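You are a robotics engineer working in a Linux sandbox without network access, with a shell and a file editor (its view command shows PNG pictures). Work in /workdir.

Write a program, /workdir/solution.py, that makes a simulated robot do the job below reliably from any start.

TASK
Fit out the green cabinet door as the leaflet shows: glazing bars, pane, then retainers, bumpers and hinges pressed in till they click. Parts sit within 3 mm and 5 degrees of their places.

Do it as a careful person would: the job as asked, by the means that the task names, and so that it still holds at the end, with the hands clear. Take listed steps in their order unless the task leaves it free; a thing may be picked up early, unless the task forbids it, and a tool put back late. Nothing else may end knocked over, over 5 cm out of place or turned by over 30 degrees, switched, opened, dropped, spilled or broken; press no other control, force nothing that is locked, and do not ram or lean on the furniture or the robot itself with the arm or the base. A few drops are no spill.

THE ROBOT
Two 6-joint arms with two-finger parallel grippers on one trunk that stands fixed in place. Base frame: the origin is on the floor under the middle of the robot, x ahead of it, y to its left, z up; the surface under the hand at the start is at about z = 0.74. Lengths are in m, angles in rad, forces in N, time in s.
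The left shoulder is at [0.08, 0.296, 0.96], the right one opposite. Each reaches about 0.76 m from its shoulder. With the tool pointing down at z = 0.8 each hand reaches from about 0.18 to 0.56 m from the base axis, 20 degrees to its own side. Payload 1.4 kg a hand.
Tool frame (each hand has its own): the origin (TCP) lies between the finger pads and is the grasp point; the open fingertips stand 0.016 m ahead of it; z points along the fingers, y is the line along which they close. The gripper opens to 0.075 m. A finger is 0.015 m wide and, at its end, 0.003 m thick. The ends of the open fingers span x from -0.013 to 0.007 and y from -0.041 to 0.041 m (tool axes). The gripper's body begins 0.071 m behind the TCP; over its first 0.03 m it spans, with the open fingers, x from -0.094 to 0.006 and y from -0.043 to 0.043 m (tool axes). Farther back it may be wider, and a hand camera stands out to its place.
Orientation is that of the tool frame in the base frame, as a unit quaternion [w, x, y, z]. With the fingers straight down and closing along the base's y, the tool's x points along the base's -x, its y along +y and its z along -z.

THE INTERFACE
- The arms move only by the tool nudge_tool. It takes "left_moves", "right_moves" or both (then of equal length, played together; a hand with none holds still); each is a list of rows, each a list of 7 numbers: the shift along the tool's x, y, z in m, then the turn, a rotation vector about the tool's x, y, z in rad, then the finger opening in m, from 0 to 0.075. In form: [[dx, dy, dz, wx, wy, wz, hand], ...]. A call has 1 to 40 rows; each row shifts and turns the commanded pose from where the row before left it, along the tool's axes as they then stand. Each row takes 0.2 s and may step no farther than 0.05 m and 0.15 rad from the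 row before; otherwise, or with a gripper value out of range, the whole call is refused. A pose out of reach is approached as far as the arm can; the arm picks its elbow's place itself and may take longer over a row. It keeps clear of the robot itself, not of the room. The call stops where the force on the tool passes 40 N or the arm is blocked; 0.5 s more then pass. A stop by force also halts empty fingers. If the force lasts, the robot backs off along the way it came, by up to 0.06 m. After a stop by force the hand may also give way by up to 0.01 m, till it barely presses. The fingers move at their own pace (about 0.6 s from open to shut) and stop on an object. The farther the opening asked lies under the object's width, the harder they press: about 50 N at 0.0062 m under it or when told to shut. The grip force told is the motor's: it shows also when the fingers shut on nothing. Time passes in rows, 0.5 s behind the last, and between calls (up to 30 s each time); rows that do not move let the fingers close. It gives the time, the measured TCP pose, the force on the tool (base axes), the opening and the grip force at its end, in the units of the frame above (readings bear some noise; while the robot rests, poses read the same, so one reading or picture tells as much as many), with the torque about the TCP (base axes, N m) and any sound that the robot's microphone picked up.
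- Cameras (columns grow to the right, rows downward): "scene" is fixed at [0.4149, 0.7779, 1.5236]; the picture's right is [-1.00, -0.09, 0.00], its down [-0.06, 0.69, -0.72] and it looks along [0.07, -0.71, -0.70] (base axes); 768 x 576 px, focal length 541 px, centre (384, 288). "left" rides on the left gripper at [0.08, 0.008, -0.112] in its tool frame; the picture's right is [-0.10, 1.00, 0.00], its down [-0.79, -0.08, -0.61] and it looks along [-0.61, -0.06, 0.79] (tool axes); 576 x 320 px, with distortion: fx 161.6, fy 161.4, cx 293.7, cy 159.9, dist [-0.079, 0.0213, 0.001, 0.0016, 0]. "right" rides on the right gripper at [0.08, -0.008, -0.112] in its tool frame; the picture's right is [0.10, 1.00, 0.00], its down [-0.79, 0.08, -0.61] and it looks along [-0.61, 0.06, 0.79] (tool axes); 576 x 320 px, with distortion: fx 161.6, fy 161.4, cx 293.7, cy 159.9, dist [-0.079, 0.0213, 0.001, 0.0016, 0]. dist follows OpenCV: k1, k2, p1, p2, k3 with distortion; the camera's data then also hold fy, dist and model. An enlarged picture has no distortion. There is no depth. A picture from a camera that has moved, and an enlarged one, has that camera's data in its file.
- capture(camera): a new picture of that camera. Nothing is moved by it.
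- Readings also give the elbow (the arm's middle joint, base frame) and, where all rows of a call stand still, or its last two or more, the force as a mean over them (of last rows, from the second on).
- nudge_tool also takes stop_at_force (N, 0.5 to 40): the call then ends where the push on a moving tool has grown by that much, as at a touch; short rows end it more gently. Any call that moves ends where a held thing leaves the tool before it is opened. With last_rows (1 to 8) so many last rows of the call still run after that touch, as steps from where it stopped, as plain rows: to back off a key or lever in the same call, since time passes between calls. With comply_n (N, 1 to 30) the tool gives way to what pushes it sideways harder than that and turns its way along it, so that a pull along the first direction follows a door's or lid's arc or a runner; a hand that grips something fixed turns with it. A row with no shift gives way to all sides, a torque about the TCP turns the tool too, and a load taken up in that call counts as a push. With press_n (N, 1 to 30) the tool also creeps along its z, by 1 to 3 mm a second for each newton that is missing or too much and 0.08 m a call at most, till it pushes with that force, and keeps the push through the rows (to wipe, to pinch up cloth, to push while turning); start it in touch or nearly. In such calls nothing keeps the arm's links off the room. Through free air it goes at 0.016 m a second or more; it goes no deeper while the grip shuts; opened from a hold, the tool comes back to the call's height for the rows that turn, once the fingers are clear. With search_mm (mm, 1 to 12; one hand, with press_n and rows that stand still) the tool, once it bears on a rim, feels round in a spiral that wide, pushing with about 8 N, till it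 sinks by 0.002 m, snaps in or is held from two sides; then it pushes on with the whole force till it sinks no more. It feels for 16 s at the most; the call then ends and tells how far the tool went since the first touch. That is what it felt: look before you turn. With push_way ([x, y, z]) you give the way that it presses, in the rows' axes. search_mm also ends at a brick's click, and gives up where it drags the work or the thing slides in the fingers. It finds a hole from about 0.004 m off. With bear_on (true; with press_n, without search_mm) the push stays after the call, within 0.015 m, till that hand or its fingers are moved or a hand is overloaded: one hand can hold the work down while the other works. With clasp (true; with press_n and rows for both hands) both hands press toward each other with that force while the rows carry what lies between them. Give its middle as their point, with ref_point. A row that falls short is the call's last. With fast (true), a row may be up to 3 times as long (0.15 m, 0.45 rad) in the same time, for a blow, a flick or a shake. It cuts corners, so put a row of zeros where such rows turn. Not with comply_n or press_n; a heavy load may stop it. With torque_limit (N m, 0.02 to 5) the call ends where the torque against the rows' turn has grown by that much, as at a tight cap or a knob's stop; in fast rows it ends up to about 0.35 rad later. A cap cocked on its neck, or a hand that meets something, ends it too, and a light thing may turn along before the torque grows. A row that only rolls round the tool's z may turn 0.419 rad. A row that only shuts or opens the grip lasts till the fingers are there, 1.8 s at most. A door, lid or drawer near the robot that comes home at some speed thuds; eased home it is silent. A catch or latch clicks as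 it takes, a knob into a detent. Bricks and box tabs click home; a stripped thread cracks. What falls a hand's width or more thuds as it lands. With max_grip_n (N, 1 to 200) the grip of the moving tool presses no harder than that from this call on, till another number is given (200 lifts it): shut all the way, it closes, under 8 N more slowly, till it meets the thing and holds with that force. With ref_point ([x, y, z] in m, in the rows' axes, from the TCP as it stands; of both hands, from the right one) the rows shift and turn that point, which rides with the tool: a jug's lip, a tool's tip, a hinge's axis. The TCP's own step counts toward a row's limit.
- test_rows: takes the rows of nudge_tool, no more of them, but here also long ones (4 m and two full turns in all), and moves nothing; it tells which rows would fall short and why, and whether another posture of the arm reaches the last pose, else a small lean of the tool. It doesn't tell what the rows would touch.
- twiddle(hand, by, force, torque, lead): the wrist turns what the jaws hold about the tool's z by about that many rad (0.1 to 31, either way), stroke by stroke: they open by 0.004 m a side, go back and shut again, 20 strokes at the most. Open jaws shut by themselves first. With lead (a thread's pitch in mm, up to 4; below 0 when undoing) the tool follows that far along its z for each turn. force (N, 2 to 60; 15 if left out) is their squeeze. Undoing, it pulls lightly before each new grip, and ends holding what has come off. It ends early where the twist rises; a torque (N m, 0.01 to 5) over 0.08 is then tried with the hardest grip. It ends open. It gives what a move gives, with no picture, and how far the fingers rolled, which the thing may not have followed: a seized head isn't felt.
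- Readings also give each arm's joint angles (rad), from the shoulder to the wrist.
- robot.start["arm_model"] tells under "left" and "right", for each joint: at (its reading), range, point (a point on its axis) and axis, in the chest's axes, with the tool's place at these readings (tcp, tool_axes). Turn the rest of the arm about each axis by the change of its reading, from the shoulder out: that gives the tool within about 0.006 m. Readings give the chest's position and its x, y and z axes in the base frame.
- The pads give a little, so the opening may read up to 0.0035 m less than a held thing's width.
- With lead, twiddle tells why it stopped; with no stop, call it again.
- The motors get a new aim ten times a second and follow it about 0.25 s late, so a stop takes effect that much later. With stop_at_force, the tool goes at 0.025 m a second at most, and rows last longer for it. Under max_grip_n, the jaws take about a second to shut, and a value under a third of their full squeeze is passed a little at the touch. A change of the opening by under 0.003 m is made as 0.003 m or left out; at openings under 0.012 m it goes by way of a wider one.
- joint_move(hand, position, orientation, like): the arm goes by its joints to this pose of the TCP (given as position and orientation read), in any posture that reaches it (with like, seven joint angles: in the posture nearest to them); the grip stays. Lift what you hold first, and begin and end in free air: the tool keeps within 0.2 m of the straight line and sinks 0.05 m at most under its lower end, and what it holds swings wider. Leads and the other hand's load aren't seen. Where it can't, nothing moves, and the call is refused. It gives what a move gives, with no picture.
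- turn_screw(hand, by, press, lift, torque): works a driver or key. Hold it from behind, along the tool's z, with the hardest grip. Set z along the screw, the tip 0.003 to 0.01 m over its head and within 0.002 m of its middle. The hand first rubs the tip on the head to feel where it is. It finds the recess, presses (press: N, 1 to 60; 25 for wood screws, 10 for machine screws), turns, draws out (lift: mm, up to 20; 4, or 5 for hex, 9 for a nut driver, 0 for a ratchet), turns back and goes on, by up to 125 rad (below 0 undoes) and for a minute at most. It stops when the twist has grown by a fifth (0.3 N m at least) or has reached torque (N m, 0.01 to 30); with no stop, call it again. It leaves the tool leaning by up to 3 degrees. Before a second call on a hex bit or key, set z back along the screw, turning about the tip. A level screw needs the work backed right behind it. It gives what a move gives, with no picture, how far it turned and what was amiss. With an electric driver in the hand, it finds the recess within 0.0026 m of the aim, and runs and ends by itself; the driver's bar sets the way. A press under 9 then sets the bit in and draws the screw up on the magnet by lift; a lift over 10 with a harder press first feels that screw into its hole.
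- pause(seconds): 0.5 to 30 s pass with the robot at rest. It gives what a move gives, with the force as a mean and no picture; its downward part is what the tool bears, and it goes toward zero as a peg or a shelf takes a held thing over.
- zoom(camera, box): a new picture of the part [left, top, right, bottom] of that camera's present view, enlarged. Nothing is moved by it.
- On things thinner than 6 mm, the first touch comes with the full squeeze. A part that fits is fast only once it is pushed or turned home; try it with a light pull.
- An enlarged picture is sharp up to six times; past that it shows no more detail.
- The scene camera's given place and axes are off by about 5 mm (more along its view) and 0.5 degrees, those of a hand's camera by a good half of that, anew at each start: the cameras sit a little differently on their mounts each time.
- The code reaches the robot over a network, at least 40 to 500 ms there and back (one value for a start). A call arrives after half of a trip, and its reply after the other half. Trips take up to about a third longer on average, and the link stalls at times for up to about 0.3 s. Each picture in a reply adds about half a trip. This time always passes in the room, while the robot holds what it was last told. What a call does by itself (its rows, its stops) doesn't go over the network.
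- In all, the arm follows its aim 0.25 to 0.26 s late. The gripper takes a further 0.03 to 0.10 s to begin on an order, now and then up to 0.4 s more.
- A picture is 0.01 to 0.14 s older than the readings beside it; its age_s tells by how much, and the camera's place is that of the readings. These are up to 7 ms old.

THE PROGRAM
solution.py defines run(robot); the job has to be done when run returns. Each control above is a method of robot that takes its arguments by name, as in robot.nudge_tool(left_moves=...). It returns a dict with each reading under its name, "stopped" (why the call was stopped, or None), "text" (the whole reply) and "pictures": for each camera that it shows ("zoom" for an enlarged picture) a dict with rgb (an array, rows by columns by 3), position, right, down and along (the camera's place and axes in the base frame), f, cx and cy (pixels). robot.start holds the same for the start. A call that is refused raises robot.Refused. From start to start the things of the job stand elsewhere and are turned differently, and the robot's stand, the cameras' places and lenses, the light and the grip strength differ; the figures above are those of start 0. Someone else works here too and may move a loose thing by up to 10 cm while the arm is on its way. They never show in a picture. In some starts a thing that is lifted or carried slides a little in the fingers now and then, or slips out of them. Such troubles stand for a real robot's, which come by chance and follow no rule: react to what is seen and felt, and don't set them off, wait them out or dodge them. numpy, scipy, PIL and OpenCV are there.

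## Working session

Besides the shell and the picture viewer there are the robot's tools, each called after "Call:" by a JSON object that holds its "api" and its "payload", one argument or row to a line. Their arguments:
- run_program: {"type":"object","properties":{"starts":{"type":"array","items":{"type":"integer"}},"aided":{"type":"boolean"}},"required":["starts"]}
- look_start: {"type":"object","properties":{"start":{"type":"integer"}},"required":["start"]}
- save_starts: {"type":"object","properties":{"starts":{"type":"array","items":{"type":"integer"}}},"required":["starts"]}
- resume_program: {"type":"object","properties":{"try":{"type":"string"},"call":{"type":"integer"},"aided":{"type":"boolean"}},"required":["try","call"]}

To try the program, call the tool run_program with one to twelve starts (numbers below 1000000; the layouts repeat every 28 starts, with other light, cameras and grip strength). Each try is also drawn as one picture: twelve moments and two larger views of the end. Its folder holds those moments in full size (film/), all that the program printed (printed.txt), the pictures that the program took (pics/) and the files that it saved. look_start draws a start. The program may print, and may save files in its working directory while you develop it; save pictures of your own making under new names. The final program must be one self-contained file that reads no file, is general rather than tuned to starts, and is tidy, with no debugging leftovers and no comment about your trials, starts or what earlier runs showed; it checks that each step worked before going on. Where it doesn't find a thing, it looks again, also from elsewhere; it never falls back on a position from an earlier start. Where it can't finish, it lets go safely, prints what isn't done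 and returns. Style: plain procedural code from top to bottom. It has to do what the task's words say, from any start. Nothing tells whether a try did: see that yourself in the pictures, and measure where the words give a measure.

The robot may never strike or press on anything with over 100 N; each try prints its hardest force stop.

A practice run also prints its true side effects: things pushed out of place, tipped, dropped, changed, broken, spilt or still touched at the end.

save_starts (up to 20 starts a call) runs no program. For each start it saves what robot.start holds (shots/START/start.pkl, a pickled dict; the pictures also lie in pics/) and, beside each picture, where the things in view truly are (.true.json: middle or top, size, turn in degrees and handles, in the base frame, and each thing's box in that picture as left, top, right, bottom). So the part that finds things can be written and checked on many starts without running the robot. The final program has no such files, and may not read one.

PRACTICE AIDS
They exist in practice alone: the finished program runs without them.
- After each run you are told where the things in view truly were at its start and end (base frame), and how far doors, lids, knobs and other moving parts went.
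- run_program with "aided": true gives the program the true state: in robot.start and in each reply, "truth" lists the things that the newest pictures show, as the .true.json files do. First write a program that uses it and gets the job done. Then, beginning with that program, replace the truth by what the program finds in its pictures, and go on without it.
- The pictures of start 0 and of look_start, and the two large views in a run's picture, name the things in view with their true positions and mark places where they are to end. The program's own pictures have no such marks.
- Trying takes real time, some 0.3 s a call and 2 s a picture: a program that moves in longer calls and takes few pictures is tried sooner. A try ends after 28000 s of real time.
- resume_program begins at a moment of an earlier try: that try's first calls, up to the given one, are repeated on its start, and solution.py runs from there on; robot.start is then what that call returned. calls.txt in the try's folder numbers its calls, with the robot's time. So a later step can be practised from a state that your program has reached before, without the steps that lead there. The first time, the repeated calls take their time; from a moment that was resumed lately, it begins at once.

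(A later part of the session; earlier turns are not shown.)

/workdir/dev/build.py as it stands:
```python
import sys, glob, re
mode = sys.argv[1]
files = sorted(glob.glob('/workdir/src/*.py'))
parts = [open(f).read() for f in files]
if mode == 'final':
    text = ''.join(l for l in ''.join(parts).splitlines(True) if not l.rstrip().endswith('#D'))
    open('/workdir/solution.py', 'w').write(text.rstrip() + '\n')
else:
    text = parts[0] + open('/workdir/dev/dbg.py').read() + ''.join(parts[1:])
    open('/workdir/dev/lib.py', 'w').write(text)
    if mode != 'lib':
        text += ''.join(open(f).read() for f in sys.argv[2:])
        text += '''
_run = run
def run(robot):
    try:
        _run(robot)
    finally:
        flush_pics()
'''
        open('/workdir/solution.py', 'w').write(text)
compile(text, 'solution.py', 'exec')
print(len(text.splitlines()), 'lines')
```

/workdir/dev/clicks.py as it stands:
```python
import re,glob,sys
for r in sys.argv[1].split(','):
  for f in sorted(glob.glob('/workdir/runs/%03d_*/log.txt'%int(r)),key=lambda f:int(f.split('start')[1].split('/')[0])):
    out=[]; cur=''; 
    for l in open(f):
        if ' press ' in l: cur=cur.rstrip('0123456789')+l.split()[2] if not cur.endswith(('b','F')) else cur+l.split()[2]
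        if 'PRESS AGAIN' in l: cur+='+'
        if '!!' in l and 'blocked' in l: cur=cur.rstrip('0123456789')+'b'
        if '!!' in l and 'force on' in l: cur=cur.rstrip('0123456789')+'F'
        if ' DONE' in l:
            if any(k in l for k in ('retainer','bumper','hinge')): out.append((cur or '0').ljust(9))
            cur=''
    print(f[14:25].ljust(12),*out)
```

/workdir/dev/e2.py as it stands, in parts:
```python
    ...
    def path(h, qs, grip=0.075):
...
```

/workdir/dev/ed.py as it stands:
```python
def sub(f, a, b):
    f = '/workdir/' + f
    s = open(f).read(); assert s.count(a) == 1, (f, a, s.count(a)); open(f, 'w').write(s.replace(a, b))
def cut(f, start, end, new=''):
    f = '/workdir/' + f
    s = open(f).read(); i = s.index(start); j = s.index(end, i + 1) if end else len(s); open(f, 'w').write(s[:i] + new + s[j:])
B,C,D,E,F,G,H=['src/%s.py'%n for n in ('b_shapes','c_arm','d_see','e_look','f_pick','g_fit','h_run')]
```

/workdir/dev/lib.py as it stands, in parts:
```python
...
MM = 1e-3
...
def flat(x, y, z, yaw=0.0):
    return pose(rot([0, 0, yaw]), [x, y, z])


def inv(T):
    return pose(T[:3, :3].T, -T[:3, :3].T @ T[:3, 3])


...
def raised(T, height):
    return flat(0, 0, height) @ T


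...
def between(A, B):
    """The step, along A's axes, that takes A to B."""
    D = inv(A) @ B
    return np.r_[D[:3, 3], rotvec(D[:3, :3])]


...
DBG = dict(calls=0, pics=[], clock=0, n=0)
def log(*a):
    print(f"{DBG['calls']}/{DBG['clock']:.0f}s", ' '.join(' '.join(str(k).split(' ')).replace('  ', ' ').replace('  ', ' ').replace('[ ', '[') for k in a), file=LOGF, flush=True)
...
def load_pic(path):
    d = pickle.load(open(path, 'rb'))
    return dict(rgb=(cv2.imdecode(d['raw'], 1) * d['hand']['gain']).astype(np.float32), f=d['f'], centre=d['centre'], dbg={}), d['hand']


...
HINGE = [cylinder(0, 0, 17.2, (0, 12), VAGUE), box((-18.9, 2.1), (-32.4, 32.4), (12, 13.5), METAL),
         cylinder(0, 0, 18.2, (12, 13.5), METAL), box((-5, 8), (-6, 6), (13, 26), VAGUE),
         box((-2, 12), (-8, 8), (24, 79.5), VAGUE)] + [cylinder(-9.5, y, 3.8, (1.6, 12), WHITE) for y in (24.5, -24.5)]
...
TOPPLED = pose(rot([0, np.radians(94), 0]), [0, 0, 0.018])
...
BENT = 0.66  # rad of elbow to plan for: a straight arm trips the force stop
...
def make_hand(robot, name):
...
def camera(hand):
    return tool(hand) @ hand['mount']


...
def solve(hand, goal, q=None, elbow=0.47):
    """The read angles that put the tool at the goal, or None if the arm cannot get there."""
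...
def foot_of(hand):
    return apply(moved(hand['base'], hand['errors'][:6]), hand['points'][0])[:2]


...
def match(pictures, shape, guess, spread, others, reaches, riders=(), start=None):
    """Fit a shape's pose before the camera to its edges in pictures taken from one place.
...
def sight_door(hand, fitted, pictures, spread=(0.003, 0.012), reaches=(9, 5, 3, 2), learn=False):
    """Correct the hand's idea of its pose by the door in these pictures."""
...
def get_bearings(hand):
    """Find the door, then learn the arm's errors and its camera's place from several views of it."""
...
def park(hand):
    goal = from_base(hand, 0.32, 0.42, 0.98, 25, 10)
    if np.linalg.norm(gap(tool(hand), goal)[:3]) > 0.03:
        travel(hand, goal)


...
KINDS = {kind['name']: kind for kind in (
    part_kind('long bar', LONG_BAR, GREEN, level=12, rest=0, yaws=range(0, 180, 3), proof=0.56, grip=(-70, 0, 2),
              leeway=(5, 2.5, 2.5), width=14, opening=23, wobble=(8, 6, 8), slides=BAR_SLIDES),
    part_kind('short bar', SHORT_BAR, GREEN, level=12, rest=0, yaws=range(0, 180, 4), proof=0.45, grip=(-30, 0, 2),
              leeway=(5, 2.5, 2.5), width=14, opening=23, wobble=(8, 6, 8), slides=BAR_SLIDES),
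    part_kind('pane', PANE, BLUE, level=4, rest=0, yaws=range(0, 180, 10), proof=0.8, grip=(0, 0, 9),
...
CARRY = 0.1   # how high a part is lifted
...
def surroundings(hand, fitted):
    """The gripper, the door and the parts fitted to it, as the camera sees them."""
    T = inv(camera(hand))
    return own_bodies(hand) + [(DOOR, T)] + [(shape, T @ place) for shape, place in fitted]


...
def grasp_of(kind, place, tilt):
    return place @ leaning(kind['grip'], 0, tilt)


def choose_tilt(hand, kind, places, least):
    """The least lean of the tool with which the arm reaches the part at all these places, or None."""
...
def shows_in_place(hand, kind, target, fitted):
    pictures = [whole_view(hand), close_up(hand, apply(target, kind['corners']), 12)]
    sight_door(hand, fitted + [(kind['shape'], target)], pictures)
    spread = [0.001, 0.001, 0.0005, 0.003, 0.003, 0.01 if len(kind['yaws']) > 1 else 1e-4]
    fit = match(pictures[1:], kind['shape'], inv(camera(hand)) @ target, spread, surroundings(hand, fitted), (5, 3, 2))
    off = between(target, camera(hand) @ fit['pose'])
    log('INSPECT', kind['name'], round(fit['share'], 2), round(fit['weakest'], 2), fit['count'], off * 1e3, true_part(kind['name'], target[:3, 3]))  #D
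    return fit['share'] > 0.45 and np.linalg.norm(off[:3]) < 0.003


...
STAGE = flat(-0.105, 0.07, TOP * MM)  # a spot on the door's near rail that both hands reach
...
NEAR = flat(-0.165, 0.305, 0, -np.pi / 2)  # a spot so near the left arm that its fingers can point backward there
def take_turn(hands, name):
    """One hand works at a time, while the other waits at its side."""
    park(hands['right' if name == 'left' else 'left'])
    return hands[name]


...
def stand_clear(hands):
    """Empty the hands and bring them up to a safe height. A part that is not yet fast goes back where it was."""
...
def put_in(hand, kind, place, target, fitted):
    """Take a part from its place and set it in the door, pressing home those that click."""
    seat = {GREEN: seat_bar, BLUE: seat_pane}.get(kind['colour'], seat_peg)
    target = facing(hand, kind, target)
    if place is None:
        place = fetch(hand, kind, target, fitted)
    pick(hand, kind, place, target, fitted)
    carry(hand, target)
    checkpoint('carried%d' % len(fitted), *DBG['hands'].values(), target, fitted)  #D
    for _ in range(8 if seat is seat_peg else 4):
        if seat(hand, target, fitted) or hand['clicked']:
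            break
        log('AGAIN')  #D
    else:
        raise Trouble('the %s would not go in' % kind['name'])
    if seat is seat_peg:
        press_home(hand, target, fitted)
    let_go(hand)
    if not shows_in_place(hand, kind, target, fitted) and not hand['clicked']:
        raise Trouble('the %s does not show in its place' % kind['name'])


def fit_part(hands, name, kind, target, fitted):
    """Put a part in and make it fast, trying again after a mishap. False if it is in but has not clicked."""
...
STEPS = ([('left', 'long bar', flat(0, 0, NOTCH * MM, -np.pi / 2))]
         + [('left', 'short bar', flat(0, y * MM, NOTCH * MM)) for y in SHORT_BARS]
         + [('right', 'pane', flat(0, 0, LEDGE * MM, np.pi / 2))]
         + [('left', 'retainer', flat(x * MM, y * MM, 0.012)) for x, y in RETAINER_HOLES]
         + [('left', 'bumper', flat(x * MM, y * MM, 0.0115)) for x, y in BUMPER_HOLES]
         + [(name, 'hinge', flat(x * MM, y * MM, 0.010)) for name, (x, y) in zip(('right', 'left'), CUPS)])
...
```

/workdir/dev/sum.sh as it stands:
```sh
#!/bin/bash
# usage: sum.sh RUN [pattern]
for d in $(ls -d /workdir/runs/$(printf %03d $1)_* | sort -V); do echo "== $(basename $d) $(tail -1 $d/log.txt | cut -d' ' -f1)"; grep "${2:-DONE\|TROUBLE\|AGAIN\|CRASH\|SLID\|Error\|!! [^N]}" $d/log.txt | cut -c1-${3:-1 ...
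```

```bash
cd /workdir; cat > dev/e28.py <<'EOF'

def press_home(hand, target, fitted):
    pass
def run(robot):
    hands = DBG['hands'] = {name: make_hand(robot, name) for name in ('left', 'right')}
    fitted = []
    try:
        for name in ('right', 'left'):
            get_bearings(take_turn(hands, name))
        for name, part, target in STEPS[4:]:
            log('RESULT', part, fit_part(hands, name, KINDS[part], target, fitted))
        stand_clear(hands)
        for hand in hands.values():
            park(hand)
    except Exception as t:
        log('CRASH', __import__('traceback').format_exc()[-400:])
EOF
python3 dev/build.py dev dev/e28.py
```

```text
1632 lines
```

Call:
{"api": "run_program", "payload": {
  "starts": [96,97,98,117],
  "aided": true
}}

```text
start 96: the program ran to its end; ended at 883 s after 543 calls; force stops 0; side effects: none; picture: runs/052_start96/film.png
truly, at the start (base frame, m): long glazing bar middle [0.52, 0.194, 0.746], turned 4.0 degrees; short glazing bar middle [0.51, 0.247, 0.746], turned -82.0 degrees; short glazing bar middle [0.497, 0.317, 0.746], turned -107.0 degrees; clear pane middle [0.43, -0.381, 0.757], turned 22.0 degrees; glass retainer middle [0.451, 0.433, 0.758], turned -90.0 degrees; glass retainer middle [0.503, 0.433, 0.758], turned -90.0 degrees; glass retainer middle [0.555, 0.433, 0.758], turned -90.0 degrees; glass retainer middle [0.451, 0.385, 0.758], turned -90.0 degrees; stem bumper middle [0.503, 0.385, 0.757], turned -90.0 degrees; stem bumper middle [0.555, 0.385, 0.757], turned -90.0 degrees; cup hinge middle [0.702, 0.256, 0.78], turned -106.0 degrees; cup hinge middle [0.674, 0.364, 0.78], turned -85.0 degrees; fittings block middle [0.503, 0.409, 0.748], turned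 -90.0 degrees; green door frame middle [0.535, -0.05, 0.751], turned -90.0 degrees
truly, at the end (base frame, m): long glazing bar middle [0.52, 0.194, 0.746], turned 4.0 degrees; short glazing bar middle [0.51, 0.247, 0.746], turned -82.0 degrees; short glazing bar middle [0.497, 0.317, 0.746], turned -107.0 degrees; clear pane middle [0.43, -0.381, 0.757], turned 22.0 degrees; glass retainer middle [0.621, -0.05, 0.765], turned -147.0 degrees; glass retainer middle [0.534, 0.087, 0.765], turned -126.0 degrees; glass retainer middle [0.447, -0.05, 0.765], turned -147.0 degrees; glass retainer middle [0.534, -0.187, 0.765], turned -148.0 degrees; stem bumper middle [0.429, -0.205, 0.763], turned -152.0 degrees; stem bumper middle [0.429, 0.105, 0.763], turned -128.0 degrees; cup hinge middle [0.641, 0.06, 0.79], turned -90.0 degrees; cup hinge middle [0.641, -0.16, 0.79], turned -90.0 degrees; fittings block middle [0.498, 0.407, 0.748], turned -91.0 degrees

start 97: the program ran to its end; ended at 1032 s after 682 calls; force stops 0; side effects: none; picture: runs/052_start97/film.png
truly, at the start (base frame, m): long glazing bar middle [0.564, 0.177, 0.746], turned 3.0 degrees; short glazing bar middle [0.381, 0.236, 0.746], turned -81.0 degrees; short glazing bar middle [0.502, 0.288, 0.746], turned -85.0 degrees; clear pane middle [0.504, -0.356, 0.757], turned 5.0 degrees; glass retainer middle [0.393, 0.434, 0.758], turned -112.0 degrees; glass retainer middle [0.442, 0.415, 0.758], turned -112.0 degrees; glass retainer middle [0.49, 0.396, 0.758], turned -112.0 degrees; glass retainer middle [0.376, 0.389, 0.758], turned -112.0 degrees; stem bumper middle [0.424, 0.37, 0.757], turned -112.0 degrees; stem bumper middle [0.473, 0.351, 0.757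], turned -112.0 degrees; cup hinge middle [0.745, 0.23, 0.78], turned -113.0 degrees; cup hinge middle [0.632, 0.32, 0.78], turned -110.0 degrees; fittings block middle [0.433, 0.392, 0.748], turned -112.0 degrees; green door frame middle [0.535, -0.05, 0.751], turned -90.0 degrees
truly, at the end (base frame, m): long glazing bar middle [0.564, 0.177, 0.746], turned 3.0 degrees; short glazing bar middle [0.381, 0.236, 0.746], turned -81.0 degrees; short glazing bar middle [0.502, 0.288, 0.746], turned -85.0 degrees; clear pane middle [0.504, -0.356, 0.757], turned 5.0 degrees; glass retainer middle [0.621, -0.05, 0.765], turned -165.0 degrees; glass retainer middle [0.534, 0.087, 0.765], turned -148.0 degrees; glass retainer middle [0.447, -0.05, 0.765], turned -168.0 degrees; glass retainer middle [0.535, -0.187, 0.765], turned -174.0 degrees; stem bumper middle [0.43, -0.205, 0.763], turned -175.0 degrees; cup hinge middle [0.642, 0.06, 0.79], turned -90.0 degrees; cup hinge middle [0.642, -0.16, 0.79], turned -90.0 degrees; fittings block middle [0.429, 0.389, 0.748], turned -113.0 degrees
Trying again: the hinge does not show in its place.
Trying again: the hinge is no longer where it was.

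start 98: the program ran to its end; ended at 989 s after 669 calls; force stops 0; side effects: none; picture: runs/052_start98/film.png
truly, at the start (base frame, m): long glazing bar middle [0.471, 0.196, 0.746], turned 2.0 degrees; short glazing bar middle [0.554, 0.238, 0.746], turned -93.0 degrees; short glazing bar middle [0.476, 0.288, 0.746], turned -96.0 degrees; clear pane middle [0.645, -0.394, 0.757], turned -29.0 degrees; glass retainer middle [0.458, 0.429, 0.758], turned -106.0 degrees; glass retainer middle [0.508, 0.415, 0.758], turned -106.0 degrees; glass retainer middle [0.558, 0.401, 0.758], turned -106.0 degrees; glass retainer middle [0.445, 0.383, 0.758], turned -106.0 degrees; stem bumper middle [0.495, 0.369, 0.757], turned -106.0 degrees; stem bumper middle [0.545, 0.354, 0.757], turned -106.0 degrees; cup hinge middle [0.691, 0.283, 0.78], turned -93.0 degrees; cup hinge middle [0.647, 0.398, 0.78], turned -71.0 degrees; green door frame middle [0.535, -0.05, 0.751], turned -90.0 degrees; fittings block middle [0.501, 0.392, 0.748], turned -106.0 degrees
truly, at the end (base frame, m): long glazing bar middle [0.471, 0.196, 0.746], turned 2.0 degrees; short glazing bar middle [0.554, 0.238, 0.746], turned -93.0 degrees; short glazing bar middle [0.476, 0.288, 0.746], turned -96.0 degrees; clear pane middle [0.645, -0.394, 0.757], turned -29.0 degrees; glass retainer middle [0.621, -0.05, 0.765], turned -156.0 degrees; glass retainer middle [0.534, 0.088, 0.765], turned -142.0 degrees; glass retainer middle [0.447, -0.049, 0.765], turned -159.0 degrees; glass retainer middle [0.534, -0.186, 0.765], turned -166.0 degrees; stem bumper middle [0.429, -0.204, 0.763], turned -167.0 degrees; stem bumper middle [0.429, 0.106, 0.763], turned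 -140.0 degrees; cup hinge middle [0.641, 0.06, 0.79], turned -90.0 degrees; cup hinge middle [0.641, -0.16, 0.79], turned -90.0 degrees; fittings block middle [0.493, 0.391, 0.748], turned -105.0 degrees
Trying again: the hinge does not show in its place.
Trying again: the hinge does not show in its place.

start 117: the program ran to its end; ended at 1398 s after 888 calls; force stops 0; side effects: none; picture: runs/052_start117/film.png
truly, at the start (base frame, m): long glazing bar middle [0.462, 0.194, 0.746], turned -3.0 degrees; short glazing bar middle [0.443, 0.243, 0.746], turned -97.0 degrees; short glazing bar middle [0.49, 0.284, 0.746], turned -91.0 degrees; clear pane middle [0.577, -0.406, 0.757], turned -28.0 degrees; glass retainer middle [0.423, 0.384, 0.758], turned -65.0 degrees; glass retainer middle [0.47, 0.406, 0.758], turned -65.0 degrees; glass retainer middle [0.517, 0.428, 0.758], turned -65.0 degrees; glass retainer middle [0.443, 0.341, 0.758], turned -65.0 degrees; stem bumper middle [0.49, 0.363, 0.757], turned -65.0 degrees; stem bumper middle [0.537, 0.385, 0.757], turned -65.0 degrees; cup hinge middle [0.614, 0.26, 0.78], turned -97.0 degrees; cup hinge middle [0.608, 0.401, 0.78], turned -83.0 degrees; green door frame middle [0.535, -0.05, 0.751], turned -90.0 degrees; fittings block middle [0.48, 0.384, 0.748], turned -65.0 degrees
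truly, at the end (base frame, m): long glazing bar middle [0.462, 0.194, 0.746], turned -3.0 degrees; short glazing bar middle [0.443, 0.243, 0.746], turned -97.0 degrees; short glazing bar middle [0.49, 0.284, 0.746], turned -91.0 degrees; clear pane middle [0.577, -0.406, 0.757], turned -28.0 degrees; glass retainer middle [0.535, -0.187, 0.765], turned -122.0 degrees; glass retainer middle [0.535, 0.087, 0.765], turned -106.0 degrees; glass retainer middle [0.448, -0.05, 0.765], turned -121.0 degrees; glass retainer middle [0.622, -0.05, 0.765], turned -100.0 degrees; stem bumper middle [0.43, -0.205, 0.763], turned -124.0 degrees; stem bumper middle [0.43, 0.105, 0.763], turned -102.0 degrees; cup hinge middle [0.642, -0.16, 0.792], turned -90.0 degrees; cup hinge middle [0.312, 0.017, 0.752], turned -92.0 degrees; green door frame middle [0.535, -0.05, 0.751], turned -90.0 degrees
Trying again: the hinge does not show in its place.
Trying again: the right arm was stopped.
Trying again: the right arm was stopped.
Trying again: the right arm was stopped.
Trying again: no hinge was found.
Trying again: no hinge was found.
```

```bash
cd /workdir; dev/sum.sh 52 "TROUBLE\|AGAIN\|SLID\|thud\|force on\|CRASH\|  top\|INSPECT hinge\|RESULT\|press \|blocked" 150 | grep -v "retainer\|press " | cut -c1-170 | head -150; python3 dev/clicks.py 52
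```

```text
== 052_start96 541/877s
87/141s PRESS AGAIN
143/238s PRESS AGAIN
203/340s PRESS AGAIN
251/415s PRESS AGAIN
326/535s PRESS AGAIN
338/558s  top bumper 29 [1.8 -0.2 1.3]
345/570s RESULT bumper True
379/621s PRESS AGAIN
387/632s  top bumper 29 [1.7 -0.7 1.9]
395/647s RESULT bumper True
464/752s INSPECT hinge 0.83 0.59 90 [2.2 -0.6 0.6 0.4 1. -1.9] 106 -110 52 y-90 t0
465/755s PRESS AGAIN
472/766s  top hinge 39 [3. 1.4 0.8]
481/778s  top hinge 39 [1.6 -0.3 0.8]
488/792s RESULT hinge True
523/845s INSPECT hinge 0.76 0.55 83 [2.3 -0.6 0.9 -0.1 1.3 2.2] 106 110 52 y-90 t0
524/848s PRESS AGAIN
534/863s  top hinge 49 [1.6 -1. 0.6]
541/877s RESULT hinge True
== 052_start97 680/1026s
88/137s PRESS AGAIN
150/236s PRESS AGAIN
208/330s PRESS AGAIN
276/423s PRESS AGAIN
332/514s PRESS AGAIN
344/537s  top bumper 29 [2.3 0.8 2.1]
351/547s RESULT bumper True
387/597s PRESS AGAIN
394/606s  top bumper 29 [-0.1 -0.1 2.7]
403/622s RESULT bumper True
470/717s INSPECT hinge 0.84 0.54 88 [2.1 -0.7 0.6 0. 0.6 2.9] 106 -110 52 y-90 t0
471/720s PRESS AGAIN
479/731s  top hinge 38 [2.5 0.8 1.1]
486/740s  top hinge 38 [3.5 0.1 1. ]
492/747s  top hinge 38 [1.8 0.6 1. ]
500/762s RESULT hinge True
538/817s INSPECT hinge 0.33 0.2 36 [1.4 0.8 0.7 -0.1 0.5 -0.1] 106 110 52 y-90 t0
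538/817s TROUBLE the hinge does not show in its place ['106 110 52 y-90 t0', '107 -110 50 y-90 t0']
576/876s TROUBLE the hinge is no longer where it was ['114 105 55 y-91 t14', '107 -110 50 y-90 t0']
653/985s INSPECT hinge 0.81 0.56 85 [2.4 0.9 0.8 0.2 0.9 -5.5] 106 111 52 y-90 t0
654/988s PRESS AGAIN
665/1003s  top hinge 47 [3.9 1.6 3.7]
673/1013s  top hinge 47 [1.6 -0.4 1. ]
680/1026s RESULT hinge True
== 052_start98 667/983s
87/131s PRESS AGAIN
146/223s PRESS AGAIN
215/326s PRESS AGAIN
277/412s PRESS AGAIN
332/498s PRESS AGAIN
344/520s  top bumper 29 [1.3 0.5 2.4]
353/535s RESULT bumper True
384/577s PRESS AGAIN
391/586s  top bumper 29 [-1.3 0.4 2.4]
399/600s RESULT bumper True
458/683s INSPECT hinge 0.76 0.42 85 [2.5 0.3 0.7 0.5 0.9 -7.7] 107 -110 52 y-91 t0
459/686s PRESS AGAIN
467/697s  top hinge 41 [3.4 1.3 1.4]
473/704s  top hinge 41 [1.8 1. 1.3]
480/716s RESULT hinge True
517/768s INSPECT hinge 0.38 0.25 39 [1.7 0.8 0.7 0. 0.3 -0.6] 107 111 52 y-90 t0
517/768s TROUBLE the hinge does not show in its place ['107 111 52 y-90 t0', '106 -109 50 y-90 t0']
581/859s INSPECT hinge 0.4 0.27 40 [1.7 -0.9 0.7 -0.1 0.3 0.6] 107 110 52 y-90 t0
581/859s TROUBLE the hinge does not show in its place ['107 110 52 y-90 t0', '106 -109 50 y-90 t0']
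643/947s INSPECT hinge 0.82 0.58 89 [2.7 0.3 0.8 -0.5 1.5 0.9] 107 110 52 y-90 t0
644/950s PRESS AGAIN
652/961s  top hinge 46 [3.5 -2. 0.9]
658/967s  top hinge 46 [0.3 -0.6 0.9]
662/976s  !! stopped in row 6 (left hand): the arm was blocked (hand on something outside); the commanded pose is now the measured one ['heard: snap']
667/983s RESULT hinge True
== 052_start117 
89/140s PRESS AGAIN
159/250s PRESS AGAIN
220/349s PRESS AGAIN
279/435s PRESS AGAIN
343/536s PRESS AGAIN
354/558s  top bumper 29 [1.1 0.2 2.7]
363/573s RESULT bumper True
401/626s PRESS AGAIN
411/640s  top bumper 29 [3.8 1.6 2.2]
420/652s  top bumper 29 [3. 0.6 2.1]
429/663s  top bumper 29 [1.8 -0. 2. ]
438/679s RESULT bumper True
507/779s INSPECT hinge 0.31 0.2 34 [1. -0.9 0.3 0. 0.3 1. ] 107 -110 52 y-90 t0
507/779s TROUBLE the hinge does not show in its place ['107 -110 52 y-90 t0', '73 451 40 y-83 t0']
569/879s AGAIN
573/886s  !! stopped in row 7 (right hand): the arm was blocked; the commanded pose is now the measured one []
573/886s TROUBLE the right arm was stopped ['107 -110 52 y-91 t0', '145 -108 131 y-90 t6']
672/1042s AGAIN
676/1050s  !! stopped in row 7 (right hand): the arm was blocked; the commanded pose is now the measured one []
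676/1050s TROUBLE the right arm was stopped ['107 -110 52 y-90 t0', '143 -108 130 y-91 t7']
776/1208s AGAIN
780/1215s  !! stopped in row 7 (right hand): the arm was blocked; the commanded pose is now the measured one []
780/1215s TROUBLE the right arm was stopped ['107 -110 52 y-90 t0', '144 -106 131 y-90 t6']
840/1318s TROUBLE no hinge was found ['107 -110 52 y-90 t0', '-223 67 12 y-92 t104']
888/1397s TROUBLE no hinge was found ['107 -110 52 y-90 t0', '-223 67 12 y-92 t104']
888/1397s CRASH Traceback (most recent call last):
 log('RESULT', part, fit_part(hands, name, KINDS[part], target, fitted))
052_start96  +30       +23       +23       +23       +16       +23       +23       +23      
052_start97  +30       +30       +16       +37       +16       +30       +30       +23      
052_start98  +23       +16       +30       +16       +30       +23       +23       +b30     
052_start11  +16       +23       +30       +16       +30       +30      
```

```bash
cd /workdir; grep -h "INSPECT" runs/052_*/log.txt | cut -c1-150; grep -h "  top " runs/052_*/log.txt | grep retainer | cut -c1-80 | head -40
```

```text
88/136s INSPECT retainer 0.65 0.48 98 [0.6 -0.3 1.2 0. -0.1 -0. ] 0 -137 26 y-123 t0
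158/247s INSPECT retainer 0.98 0.95 136 [0.9 0. 1.2 0.2 -0.2 -0. ] 87 0 26 y-99 t0
219/346s INSPECT retainer 1.0 0.98 135 [0.6 -0.5 1.1 0.2 -0.3 -0. ] 0 137 26 y-105 t0
278/432s INSPECT retainer 1.0 0.98 130 [0.2 0.1 1.1 -0.1 -0.5 0. ] -87 0 26 y-122 t0
342/533s INSPECT bumper 0.97 0.93 89 [0.8 -0.1 0.8 0. -0.1 -0. ] -105 -155 24 y-124 t0
400/623s INSPECT bumper 1.0 0.98 93 [0.6 -0. 0.8 -0. -0.1 0. ] -105 155 24 y-101 t0
507/779s INSPECT hinge 0.31 0.2 34 [1. -0.9 0.3 0. 0.3 1. ] 107 -110 52 y-90 t0
86/138s INSPECT retainer 0.97 0.95 142 [0.5 -0.3 1.2 0.1 -0.5 0. ] -1 -137 26 y-148 t0
142/235s INSPECT retainer 0.98 0.94 144 [0.6 0.6 1.2 -0.1 -0.4 -0. ] 87 1 26 y-147 t0
202/337s INSPECT retainer 1.0 0.98 131 [0.2 0.1 1. 0.2 -0.4 -0. ] -1 138 26 y-127 t0
250/411s INSPECT retainer 0.99 0.97 134 [0.6 -0.1 1.2 -0.2 -0.3 0. ] -87 0 26 y-147 t0
325/532s INSPECT bumper 0.97 0.93 93 [0.8 -0.3 0.8 0.1 -0.1 0. ] -106 -155 24 y-152 t0
378/617s INSPECT bumper 1.0 0.97 91 [0.3 -0.1 0.7 0. -0. -0. ] -106 156 24 y-128 t0
464/752s INSPECT hinge 0.83 0.59 90 [2.2 -0.6 0.6 0.4 1. -1.9] 106 -110 52 y-90 t0
523/845s INSPECT hinge 0.76 0.55 83 [2.3 -0.6 0.9 -0.1 1.3 2.2] 106 110 52 y-90 t0
87/134s INSPECT retainer 1.0 0.99 148 [0.1 -0.3 1.4 -0.1 -0.6 -0. ] 0 -137 26 y-174 t0
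149/233s INSPECT retainer 1.0 0.99 142 [-0. -0. 1.3 -0.1 -0.8 -0. ] 86 0 26 y-165 t0
207/327s INSPECT retainer 1.0 0.98 131 [0.1 -0. 1.1 0.1 -0.5 -0. ] -1 138 26 y-148 t0
275/420s INSPECT retainer 0.99 0.97 134 [0.3 -0.1 1.2 -0.1 -0.6 0. ] -88 1 26 y-168 t0
331/512s INSPECT bumper 0.96 0.93 94 [0.6 -0.3 0.8 0. -0.2 0. ] -106 -155 24 y-175 t0
386/594s INSPECT bumper 1.0 0.98 88 [1.1 -0.3 0.8 0. 0.1 0. ] -105 155 24 y-147 t0
470/717s INSPECT hinge 0.84 0.54 88 [2.1 -0.7 0.6 0. 0.6 2.9] 106 -110 52 y-90 t0
538/817s INSPECT hinge 0.33 0.2 36 [1.4 0.8 0.7 -0.1 0.5 -0.1] 106 110 52 y-90 t0
653/985s INSPECT hinge 0.81 0.56 85 [2.4 0.9 0.8 0.2 0.9 -5.5] 106 111 52 y-90 t0
86/128s INSPECT retainer 0.97 0.93 152 [0.5 -0.3 1.3 0.2 -0.6 -0. ] -1 -137 26 y-166 t0
145/220s INSPECT retainer 0.98 0.96 137 [0.6 0.3 1.2 0. -0.3 -0. ] 87 0 26 y-157 t0
214/324s INSPECT retainer 1.0 0.98 134 [0.1 -0. 1.1 0.5 -0.5 -0. ] -1 138 26 y-142 t0
276/409s INSPECT retainer 0.99 0.97 136 [0.6 -0.6 1.3 -0.4 -0.5 0. ] -88 1 26 y-159 t0
331/495s INSPECT bumper 1.0 0.98 100 [0.4 -0.3 0.8 0. -0.1 -0. ] -106 -154 24 y-167 t0
383/574s INSPECT bumper 1.0 0.97 85 [0.4 -0.1 0.6 0. -0.1 0. ] -106 156 24 y-140 t0
458/683s INSPECT hinge 0.76 0.42 85 [2.5 0.3 0.7 0.5 0.9 -7.7] 107 -110 52 y-91 t0
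517/768s INSPECT hinge 0.38 0.25 39 [1.7 0.8 0.7 0. 0.3 -0.6] 107 111 52 y-90 t0
581/859s INSPECT hinge 0.4 0.27 40 [1.7 -0.9 0.7 -0.1 0.3 0.6] 107 110 52 y-90 t0
643/947s INSPECT hinge 0.82 0.58 89 [2.7 0.3 0.8 -0.5 1.5 0.9] 107 110 52 y-90 t0
99/160s  top retainer 29 [3.4 0.7 1.2]
108/172s  top retainer 29 [2.8 -1.1 1.4]
116/182s  top retainer 29 [1.4 0.3 1.3]
171/274s  top retainer 37 [2.1 -0.3 0.8]
229/362s  top retainer 29 [2.6 -0.2 1.1]
238/373s  top retainer 29 [1.4 -0.4 1. ]
289/455s  top retainer 29 [3.7 0.2 1.1]
298/467s  top retainer 29 [2.3 0.1 1.1]
98/164s  top retainer 29 [1.3 -0.3 0.8]
153/260s  top retainer 37 [2.5 0.2 0.4]
160/270s  top retainer 37 [1.5 -0.1 0.4]
211/352s  top retainer 29 [2.4 -0.4 1. ]
260/434s  top retainer 29 [-4. 0.1 0.1]
270/447s  top retainer 29 [3.8 -0.4 0.5]
279/459s  top retainer 29 [0.8 0.2 0.5]
98/157s  top retainer 29 [2.4 0.8 1.3]
105/166s  top retainer 29 [-0. -0. 0.9]
162/260s  top retainer 35 [1.6 -0.3 0.6]
216/341s  top retainer 29 [3.3 0.6 1.2]
225/352s  top retainer 29 [2.8 0.8 1.1]
234/363s  top retainer 29 [2. 1.1 1.1]
286/442s  top retainer 29 [1. -0.2 0.8]
98/152s  top retainer 29 [4.3 0.7 1.3]
104/159s  top retainer 29 [0.6 0.1 1.3]
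157/245s  top retainer 39 [2.5 -0.6 0.8]
166/256s  top retainer 39 [2.2 0. 0.8]
225/339s  top retainer 29 [4.1 -0.6 1.1]
234/350s  top retainer 29 [2. 0.1 1.1]
286/430s  top retainer 29 [-0.4 0.2 1.2]
```

```bash
cd /workdir; python3 dev/build.py lib; cat > /tmp/t5.py <<'EOF'
import sys,glob,re; sys.path.insert(0,'/workdir/dev')
from lib import *
for f in sorted(glob.glob('/workdir/runs/052_*/log.txt')):
    d=f[:-8]
    for l in open(f):
        if 'INSPECT hinge' in l:
            n=int(l.split('/')[0]); y=float(l.split(']')[1].split()[1])
            p0,hand=load_pic('%s/my/%04d.pkl'%(d,n-1)); p1,_=load_pic('%s/my/%04d.pkl'%(d,n))
            kind=KINDS['hinge']; out=[]
            for up,sz in ((0,.0005),(.0015,.0005),(.0015,.001),(.002,.001)):
                target=flat(.1074,.11*np.sign(y),.010+up); h=dict(hand)
                sight_door(h,[(HINGE,target)],[p0,p1])
                spread=[.001,.001,sz,.003,.003,.01]
                fit=match([p1],HINGE,inv(camera(h))@target,spread,surroundings(h,[]),(5,3,2))
                out.append('%.2f %s'%(fit['share'],between(target,camera(h)@fit['pose'])[:3]*1e3))
            print(d[-8:],n,*out)
EOF
python3 /tmp/t5.py
```

```text
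1609 lines
start117 507 0.33 [ 1.1 -0.9  0.3] 0.86 [ 1.3 -0.4  0.5] 0.99 [ 0.3 -0.1  1.4] 1.00 [ 0.2 -0.1  1.1]
_start96 464 0.83 [ 2.2 -0.6  0.6] 0.95 [ 0.9 -0.1  0.4] 0.99 [ 0.4 -0.2  0.9] 0.99 [ 0.3 -0.2  0.5]
_start96 523 0.75 [ 2.4 -0.6  0.8] 0.94 [0.8 0.1 0.6] 0.97 [0.4 0.1 0.9] 0.98 [0.3 0.  0.5]
_start97 470 0.84 [ 2.1 -0.7  0.6] 0.90 [1.  0.1 0.3] 0.99 [ 0.3 -0.2  1. ] 0.99 [ 0.1 -0.2  0.7]
_start97 538 0.33 [1.4 0.8 0.7] 1.00 [ 1.  -0.   0.8] 0.99 [0.6 0.  1.1] 0.99 [0.5 0.  0.6]
_start97 653 0.81 [2.4 0.9 0.8] 0.96 [1.1 0.2 0.5] 1.00 [0.2 0.4 1.2] 1.00 [0.1 0.4 0.8]
_start98 458 0.76 [2.5 0.3 0.7] 0.99 [ 1.2 -0.4  0.4] 1.00 [ 0.5 -0.5  1.2] 1.00 [ 0.3 -0.5  0.9]
_start98 517 0.35 [1.7 0.9 0.7] 0.97 [1.4 0.1 0.5] 0.99 [0.8 0.2 1.1] 0.99 [0.5 0.3 0.8]
_start98 581 0.35 [ 1.8 -0.9  0.7] 0.97 [1.5 0.  0.5] 0.98 [0.7 0.1 1.2] 0.99 [0.6 0.1 0.8]
_start98 643 0.82 [2.7 0.3 0.8] 0.99 [ 1.3 -0.3  0.5] 1.00 [ 0.7 -0.1  1.1] 1.00 [ 0.5 -0.1  0.7]
```

```bash
cd /workdir/dev; PYTHONPATH=. python3 - <<'EOF'
from ed import *
sub(G,"spread = [0.001, 0.001, 0.0005, 0.003, 0.003, 0.01 if","spread = [0.001, 0.001, 0.001, 0.003, 0.003, 0.01 if")
sub(H,"""    if not shows_in_place(hand, kind, target, fitted) and not hand['clicked']:
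""","""    if not hand['clicked'] and not shows_in_place(hand, kind, raised(target, 0.0015 * (seat is seat_peg)), fitted):
""")
EOF
cd ..
grep -l "left the tool" runs/0[2-5]*/log.txt | while read f; do echo $f $(grep -A3 "left the tool" $f | grep TROUBLE | cut -c1-170); done; ls -d runs/03[0-8]_* | wc -l; grep -h "PICK left hinge" runs/03[0-7]*/log.txt | awk '{print $5,$6,$7,$9,$11}' | sort -u | tr -d '[]' | awk '{printf "%d,%d:%d/%d  ", $1,$2,$4,$5}'
```

```text
runs/027_start1/log.txt 235/370s TROUBLE the left arm was stopped ['-1 0 11 y-90 t0', '-69 284 6 y-96 t0', '-1 -41 11 y-90 t0'] 238/374s TROUBLE the short bar is not in the fingers ['-1 0 11 y-90 t0', '-69 284 6 y-96 t0', '-1 -41 11 y-90 t0']
runs/031_start37/log.txt 560/908s TROUBLE a part slipped out of the left hand ['187 293 18 y-94 t92', '161 426 40 y-110 t0']
runs/032_start1/log.txt 141/226s TROUBLE a part slipped out of the left hand ['0 1 11 y-90 t0', '-40 304 6 y-89 t0', '0 -41 11 y-90 t0']
runs/033_start66/log.txt 245/336s TROUBLE a part slipped out of the right hand ['-82 -350 17 y-1 t0']
runs/036_start62/log.txt 42/62s SETUP TROUBLE a part slipped out of the left hand
runs/037_start102/log.txt 188/326s TROUBLE a part slipped out of the left hand []
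runs/037_start103/log.txt 240/334s TROUBLE a part slipped out of the right hand ['-95 -318 17 y-23 t0']
runs/045_start60/log.txt
runs/047_start61/log.txt
runs/048_start59/log.txt 299/406s TROUBLE a part slipped out of the left hand ['-1 0 11 y-90 t0', '0 -41 11 y-90 t0', '-94 338 6 y96 t180']
runs/049_start62/log.txt
72
-37,467:-14/29  -38,467:0/0  -38,467:0/0  103,313:-11/32  104,372:26/29  104,310:-11/32  105,373:27/29  107,375:27/29  109,450:19/32  112,451:20/33  113,327:3/47  115,326:2/47  118,317:-7/36  118,317:-6/36  119,320:9/46  119,312:0/0  120,311:-26/46  120,410:-15/41  121,411:-16/41  122,321:10/45  123,321:10/45  125,417:-33/46  126,416:-33/46  132,318:-22/46  132,319:-22/47  135,437:-13/45  136,436:0/0  138,420:3/40  141,416:3/40  141,449:12/46  142,446:12/47  147,315:0/0  148,326:-4/44  148,326:-4/44  148,324:-3/44  150,318:23/45  151,310:-11/41  155,336:-3/42  155,336:-3/43  155,430:0/0  157,427:-21/49  160,339:-29/44  160,320:14/48  160,337:-31/45  163,322:13/49  166,309:-14/46  168,306:-15/46  173,280:0/0  175,281:11/47  176,278:11/46  179,330:1/43  181,329:1/43  182,330:1/43  188,279:-20/51  192,280:-16/50  195,383:-9/53  196,383:-9/53  208,283:-23/56  208,285:-23/56  54,449:-8/29  55,462:15/29  56,450:-7/29  58,462:17/29  65,402:0/0  65,405:24/29  69,452:8/29  69,452:9/29  73,305:0/0  73,413:-1/29  75,413:-1/29  75,413:-1/29  76,314:-7/47  76,446:-25/33  77,445:-24/33  77,312:-7/46  85,434:-33/32  87,436:-33/33  88,434:-32/33  89,321:0/0  89,323:13/29  90,420:-10/32  90,418:-11/32  94,310:-8/31  96,371:-21/30  96,310:-8/32  97,372:-20/30  
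```

```bash
cd /workdir; awk -F/ '$1>=755 && $1<=825' runs/052_start117/log.txt | cut -c1-190 | head -60; sed -n 1,400p runs/052_start117/calls.txt | tail -1; grep -n "" runs/052_start117/calls.txt | sed -n 780,796p | cut -c1-200
```

```text
756/1177s  door 0.89 671 [0.5 -0.8 0.4 3.4 -1. 0.4]
757/1177s  part 0.99 104 [-104.3 67.6 23.6] [0. -0.4 -0.5 0.2 1.8 0.7] 0.96
761/1184s  grasp miss [1.5 0.8 2.9]
762/1186s  width 0.0174 58.2 [33.3 -1.1 43.8]
765/1189s  held 0.84 81 [0.2 -0.4 0.2 -7.8 2.7 5.7] slid 0.84 81 [0.2 -0.3 0.1 -8.2 8. 5.6]
765/1189s  up [-108.5 66.5 157.3] 1 truth -110 68 154 y-90 t2
767/1194s CHECKPOINT carried6 767
768/1197s  hover [-0.8 52.5 58.8 -1.2 -14.4 9.6]
770/1197s  door 0.67 283 [1.5 2.8 2.5 4.1 -16.4 0.7]
770/1197s  held 0.07 6 [-0.1 0.1 -0. 1.2 0. -0.9] slid 0.25 20 [3.8 -0.1 -10.1 -0.5 -39.7 0.2]
770/1197s  at [27.1 6.6 79.2 15.5 -125.6 0.3] truth 127 -106 131 y-90 t1 est [129.2 -104. 128.6] 7
776/1208s  door 0.83 115 [1.3 0.8 1.5 4.3 -4.6 -1.7]
776/1208s  work [0. 0.] [42.6 6.5 76. ] 136 -108 130 y-91 t7
776/1208s AGAIN
777/1210s  hover [0.6 52.7 8.5 141.8 1.6 4.3]
779/1210s  door 0.8 200 [1.2 1.4 -0.6 -0.5 -2.3 0.2]
779/1210s  held 0.0 0 [0. -0. 0. -0. -0. 0.] slid 0.28 24 [-1.8 0. -15.3 0.4 -21.9 -0.5]
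779/1210s  at [45.7 10.7 75.4 48.1 -198.2 4.1] truth 139 -105 129 y-90 t7 est [144.9 -101.3 124.3] 12
780/1215s  !! stopped in row 7 (right hand): the arm was blocked; the commanded pose is now the measured one []
780/1215s TROUBLE the right arm was stopped ['107 -110 52 y-90 t0', '144 -106 131 y-90 t6']
794/1243s  part 0.5 17 [45.3 714.6 0. ] [0.9 0.7 0. -0. -0. 14.8] 0.36
795/1246s  travel lead [0.6 13.8 -29.2 11.5 -8.7 3. ]
796/1246s  part 0.48 16 [208.2 709.1 0.1] [-0.7 0.9 0.1 -0. 0. 30.4] 0.35
796/1246s  part 0.0 0 [266.9 117.2 1. ] [10.9 -2.7 1. 0.1 0.1 -28.7] 0.0
798/1248s  part 0.5 17 [194. 711. -0.] [-1. -0.5 -0. 0. -0. 10.8] 0.41
798/1248s  part 0.33 10 [206.6 825.8 0.2] [-1.4 1.5 0.2 0.1 -0. 27.9] 0.2
798/1248s  part 0.51 23 [259.9 136.6 0.5] [-4.8 0.5 0.5 -0.1 -0. 8.8] 0.42
799/1252s  travel lead [-0.7 -16.6 -5.1 32.8 -7.2 -1.5]
800/1252s  part 0.48 14 [-214.8 70.4 -0.2] [0. 6.7 -0.2 -0. -0. 7.6] 0.36
800/1252s  part 0.5 19 [-237.6 54.6 0.3] [3.4 8.2 0.3 -0.2 0. 89. ] 0.21
802/1256s  part 0.54 13 [-21.2 -241.2 0.2] [2.1 1. 0.2 -0. 0. 36.9] 0.46
802/1256s  part 0.31 15 [-207.8 64.9 0.1] [-2.4 0.1 0.1 0.1 -0. 86.2] 0.08
803/1259s  travel lead [11.3 -4.8 -15.9 32.8 -0.8 11.8]
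804/1259s  part 0.68 42 [-232. 55.6 0.1] [3.1 5.5 0.1 -0. 0. 46. ] 0.45
806/1263s  cand toppled hinge [28.2 142.8] -92 0.5
806/1263s  cand toppled hinge [6.2 690.8] -92 0.46
806/1263s  cand toppled hinge [24.2 118.8] 68 0.45
806/1263s  cand toppled hinge [-1.8 108.8] 4 0.42
806/1263s  cand toppled hinge [-1.8 158.8] -4 0.42
806/1263s  cand toppled hinge [-21.8 140.8] -84 0.41
808/1266s  cand toppled hinge [217.4 132. ] -4 0.55
808/1266s  part 0.0 0 [217.4 132. 0. ] [0. 0. 0. 0. -0. -0.] 0.0
808/1266s  cand toppled hinge [201.4 -20. ] -4 0.54
808/1266s  part 0.0 0 [201.4 -20. 0. ] [-0. 0. 0. 0. -0. -0.] 0.0
808/1266s  cand toppled hinge [209.4 56. ] -4 0.5
808/1266s  cand toppled hinge [113.4 4. ] -92 0.5
808/1266s  cand toppled hinge [207.4 26. ] -4 0.49
808/1266s  cand toppled hinge [61.4 2. ] -84 0.48
810/1268s  cand toppled hinge [325.5 163.9] -100 0.63
810/1268s  part 0.0 0 [325.5 163.9 0. ] [-0. -0. 0. 0. -0. -0.] 0.0
810/1268s  cand toppled hinge [339.5 127.9] 4 0.6
810/1268s  part 0.0 0 [339.5 127.9 0. ] [-0. 0. 0. -0. -0. 0.] 0.0
810/1268s  cand toppled hinge [221.5 693.9] -92 0.52
810/1268s  part 0.0 0 [221.5 693.9 -0. ] [-0. -0. -0. 0. -0. -0.] 0.0
810/1268s  cand toppled hinge [117.5 693.9] -92 0.5
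810/1268s  part 0.3 11 [117.7 685.9 -0.4] [8. 0.6 -0.4 0.1 0.2 45.6] 0.16
810/1268s  cand toppled hinge [73.5 695.9] -92 0.5
810/1268s  cand toppled hinge [315.5 133.9] 20 0.49
811/1272s  travel lead [13.4 -14.1 -5.6 27. -9.1 10.6]
812/1272s  cand toppled hinge [-221.1 84.6] -92 0.66
400 624.0 s zoom
780:780 1214.8 s nudge_tool
781:781 1216.7 s nudge_tool
782:782 1217.7 s joint_move
783:783 1221.4 s nudge_tool
784:784 1223.8 s nudge_tool
785:785 1225.1 s nudge_tool
786:786 1228.5 s nudge_tool
787:787 1229.4 s nudge_tool
788:788 1230.8 s nudge_tool
789:789 1232.8 s nudge_tool
790:790 1234.8 s nudge_tool
791:791 1235.8 s joint_move
792:792 1240.5 s nudge_tool
793:793 1242.8 s nudge_tool
794:794 1243.0 s zoom
795:795 1245.6 s nudge_tool
796:796 1245.8 s zoom
```

```bash
cd /workdir; python3 dev/build.py lib; cat > /tmp/t6.py <<'EOF'
import sys,glob,re; sys.path.insert(0,'/workdir/dev')
from lib import *
for r in (59,62,63,64):
    hand=pickle.load(open('/workdir/runs/051_start%d/ck_toppled.pkl'%r,'rb'))[1][0]
    print(r,'foot',foot_of(hand)*1e3)
    kind=KINDS['toppled hinge']
    for y in (.29,.35,.42):
        print('  flange reach y',y,[(x,None if t is None else round(np.degrees(t))) for x in (170,190,210,220,230,240,250) for t in [choose_tilt(hand,kind,[flat(x*MM,y,0,0)],29)]])
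    k2=dict(kind,grip=np.array([62,0,10])*MM)
    for name,N in (('near',NEAR),('near2',flat(-.19,.33,0,-np.pi/2)),('near3',flat(-.19,.30,0,-1.2))):
        ok=[]
        for t in range(-35,5,5):
            a=[solve(hand,raised(grasp_of(k2,p,np.radians(t)),h),hand['at'],BENT) is not None for p in (N,STAGE@inv(TOPPLED)) for h in (0,CARRY)]
            ok.append('%d:%s'%(t,''.join('01'[b] for b in a)))
        print('  ',name,*ok)
print(hand['limits'])
EOF
python3 /tmp/t6.py; grep -A14 "PICK left toppled" runs/051_start59/log.txt | tail -16 | cut -c1-150; grep -n "grasp miss\|PICK\|CHECKP\|STAGED" runs/051_start59/log.txt | cut -c1-120
```

```text
1609 lines
59 foot [-464.7  348.8]
  flange reach y 0.29 [(170, 45), (190, 50), (210, 55), (220, 57), (230, 60), (240, None), (250, None)]
  flange reach y 0.35 [(170, 44), (190, 49), (210, 54), (220, 56), (230, 59), (240, None), (250, None)]
  flange reach y 0.42 [(170, 45), (190, 50), (210, 55), (220, 58), (230, 60), (240, None), (250, None)]
   near -35:1111 -30:1111 -25:1111 -20:1111 -15:1111 -10:1111 -5:1101 0:1100
   near2 -35:1111 -30:1111 -25:1111 -20:1111 -15:1111 -10:1111 -5:1101 0:1100
   near3 -35:1111 -30:1111 -25:1111 -20:1111 -15:1111 -10:1111 -5:1101 0:1100
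62 foot [-493.6  344.6]
  flange reach y 0.29 [(170, 52), (190, 57), (210, None), (220, None), (230, None), (240, None), (250, None)]
  flange reach y 0.35 [(170, 51), (190, 56), (210, None), (220, None), (230, None), (240, None), (250, None)]
  flange reach y 0.42 [(170, 52), (190, 57), (210, None), (220, None), (230, None), (240, None), (250, None)]
   near -35:1111 -30:1111 -25:1111 -20:1111 -15:1111 -10:1111 -5:1101 0:1101
   near2 -35:1111 -30:1111 -25:1111 -20:1111 -15:1111 -10:1111 -5:1101 0:1101
   near3 -35:1011 -30:1111 -25:1111 -20:1111 -15:1111 -10:1111 -5:1101 0:1101
63 foot [-482.7  354.7]
  flange reach y 0.29 [(170, 50), (190, 55), (210, None), (220, None), (230, None), (240, None), (250, None)]
  flange reach y 0.35 [(170, 49), (190, 54), (210, None), (220, None), (230, None), (240, None), (250, None)]
  flange reach y 0.42 [(170, 50), (190, 55), (210, None), (220, None), (230, None), (240, None), (250, None)]
   near -35:1111 -30:1111 -25:1111 -20:1111 -15:1111 -10:1111 -5:1101 0:1101
   near2 -35:1111 -30:1111 -25:1111 -20:1111 -15:1111 -10:1111 -5:1101 0:1101
   near3 -35:1011 -30:1111 -25:1111 -20:1111 -15:1111 -10:1111 -5:1101 0:1101
64 foot [-484.8  346.9]
  flange reach y 0.29 [(170, 50), (190, 55), (210, None), (220, None), (230, None), (240, None), (250, None)]
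  flange reach y 0.35 [(170, 49), (190, 54), (210, None), (220, None), (230, None), (240, None), (250, None)]
  flange reach y 0.42 [(170, 50), (190, 55), (210, None), (220, None), (230, None), (240, None), (250, None)]
   near -35:1111 -30:1111 -25:1111 -20:1111 -15:1111 -10:1111 -5:1101 0:1101
   near2 -35:1111 -30:1111 -25:1111 -20:1111 -15:1111 -10:1111 -5:1101 0:1101
   near3 -35:1011 -30:1111 -25:1111 -20:1111 -15:1111 -10:1111 -5:1101 0:1101
[[-2.6  3. ]
 [-1.5  2.1]
 [ 0.   3.1]
 [-1.5  1.5]
 [ 0.   3.1]
 [-2.1  2.1]]
--
74/101s PICK left toppled hinge [-165. 305. 0.] yaw -90 tilt -30
79/108s PIC 79 [-165. 305. 0.] -90.0
81/109s PIC 81 [-165. 305. 0.] -90.0
83/111s PIC 83 [-165. 305. 0.] -90.0
83/111s TRUTH [0.372, 0.216, 0.757] -179.0 94
85/112s PIC 85 [-163.7 305.5 0. ] -89.0
85/112s TRUTH [0.372, 0.216, 0.757] -179.0 94
89/118s  grasp miss [-1.7 0.4 7.8]
92/121s PIC 92 [-163.7 305.5 0. ] -89.0
92/121s TRUTH [0.372, 0.216, 0.757] -179.0 94
96/127s  grasp miss [-0.9 -0.8 6.4]
99/130s PIC 99 [-163.7 305.5 0. ] -89.0
99/130s TRUTH [0.372, 0.216, 0.757] -179.0 94
103/136s  grasp miss [1.1 2.1 5.3]
106/139s PIC 106 [-163.7 305.5 0. ] -89.0
25:35/54s CHECKPOINT toppled 35
51:41/59s PICK left toppled hinge [103.5 399.7 0. ] yaw -1 tilt 30
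58:53/73s  grasp miss [-1.2 0.3 -3.1]
66:72/99s STAGED [-165. 305. 0.] -163 266 17 y-179 t94
67:74/101s PICK left toppled hinge [-165. 305. 0.] yaw -90 tilt -30
74:89/118s  grasp miss [-1.7 0.4 7.8]
77:96/127s  grasp miss [-0.9 -0.8 6.4]
80:103/136s  grasp miss [1.1 2.1 5.3]
83:110/145s  grasp miss [0.3 -1. 5.1]
92:117/155s PICK left hinge [175.7 280.3 0.1] yaw 12 tilt 46
96:126/168s  grasp miss [2. 0.3 -2.3]
100:133/178s CHECKPOINT carried0 133
116:150/200s CHECKPOINT done1 150
```

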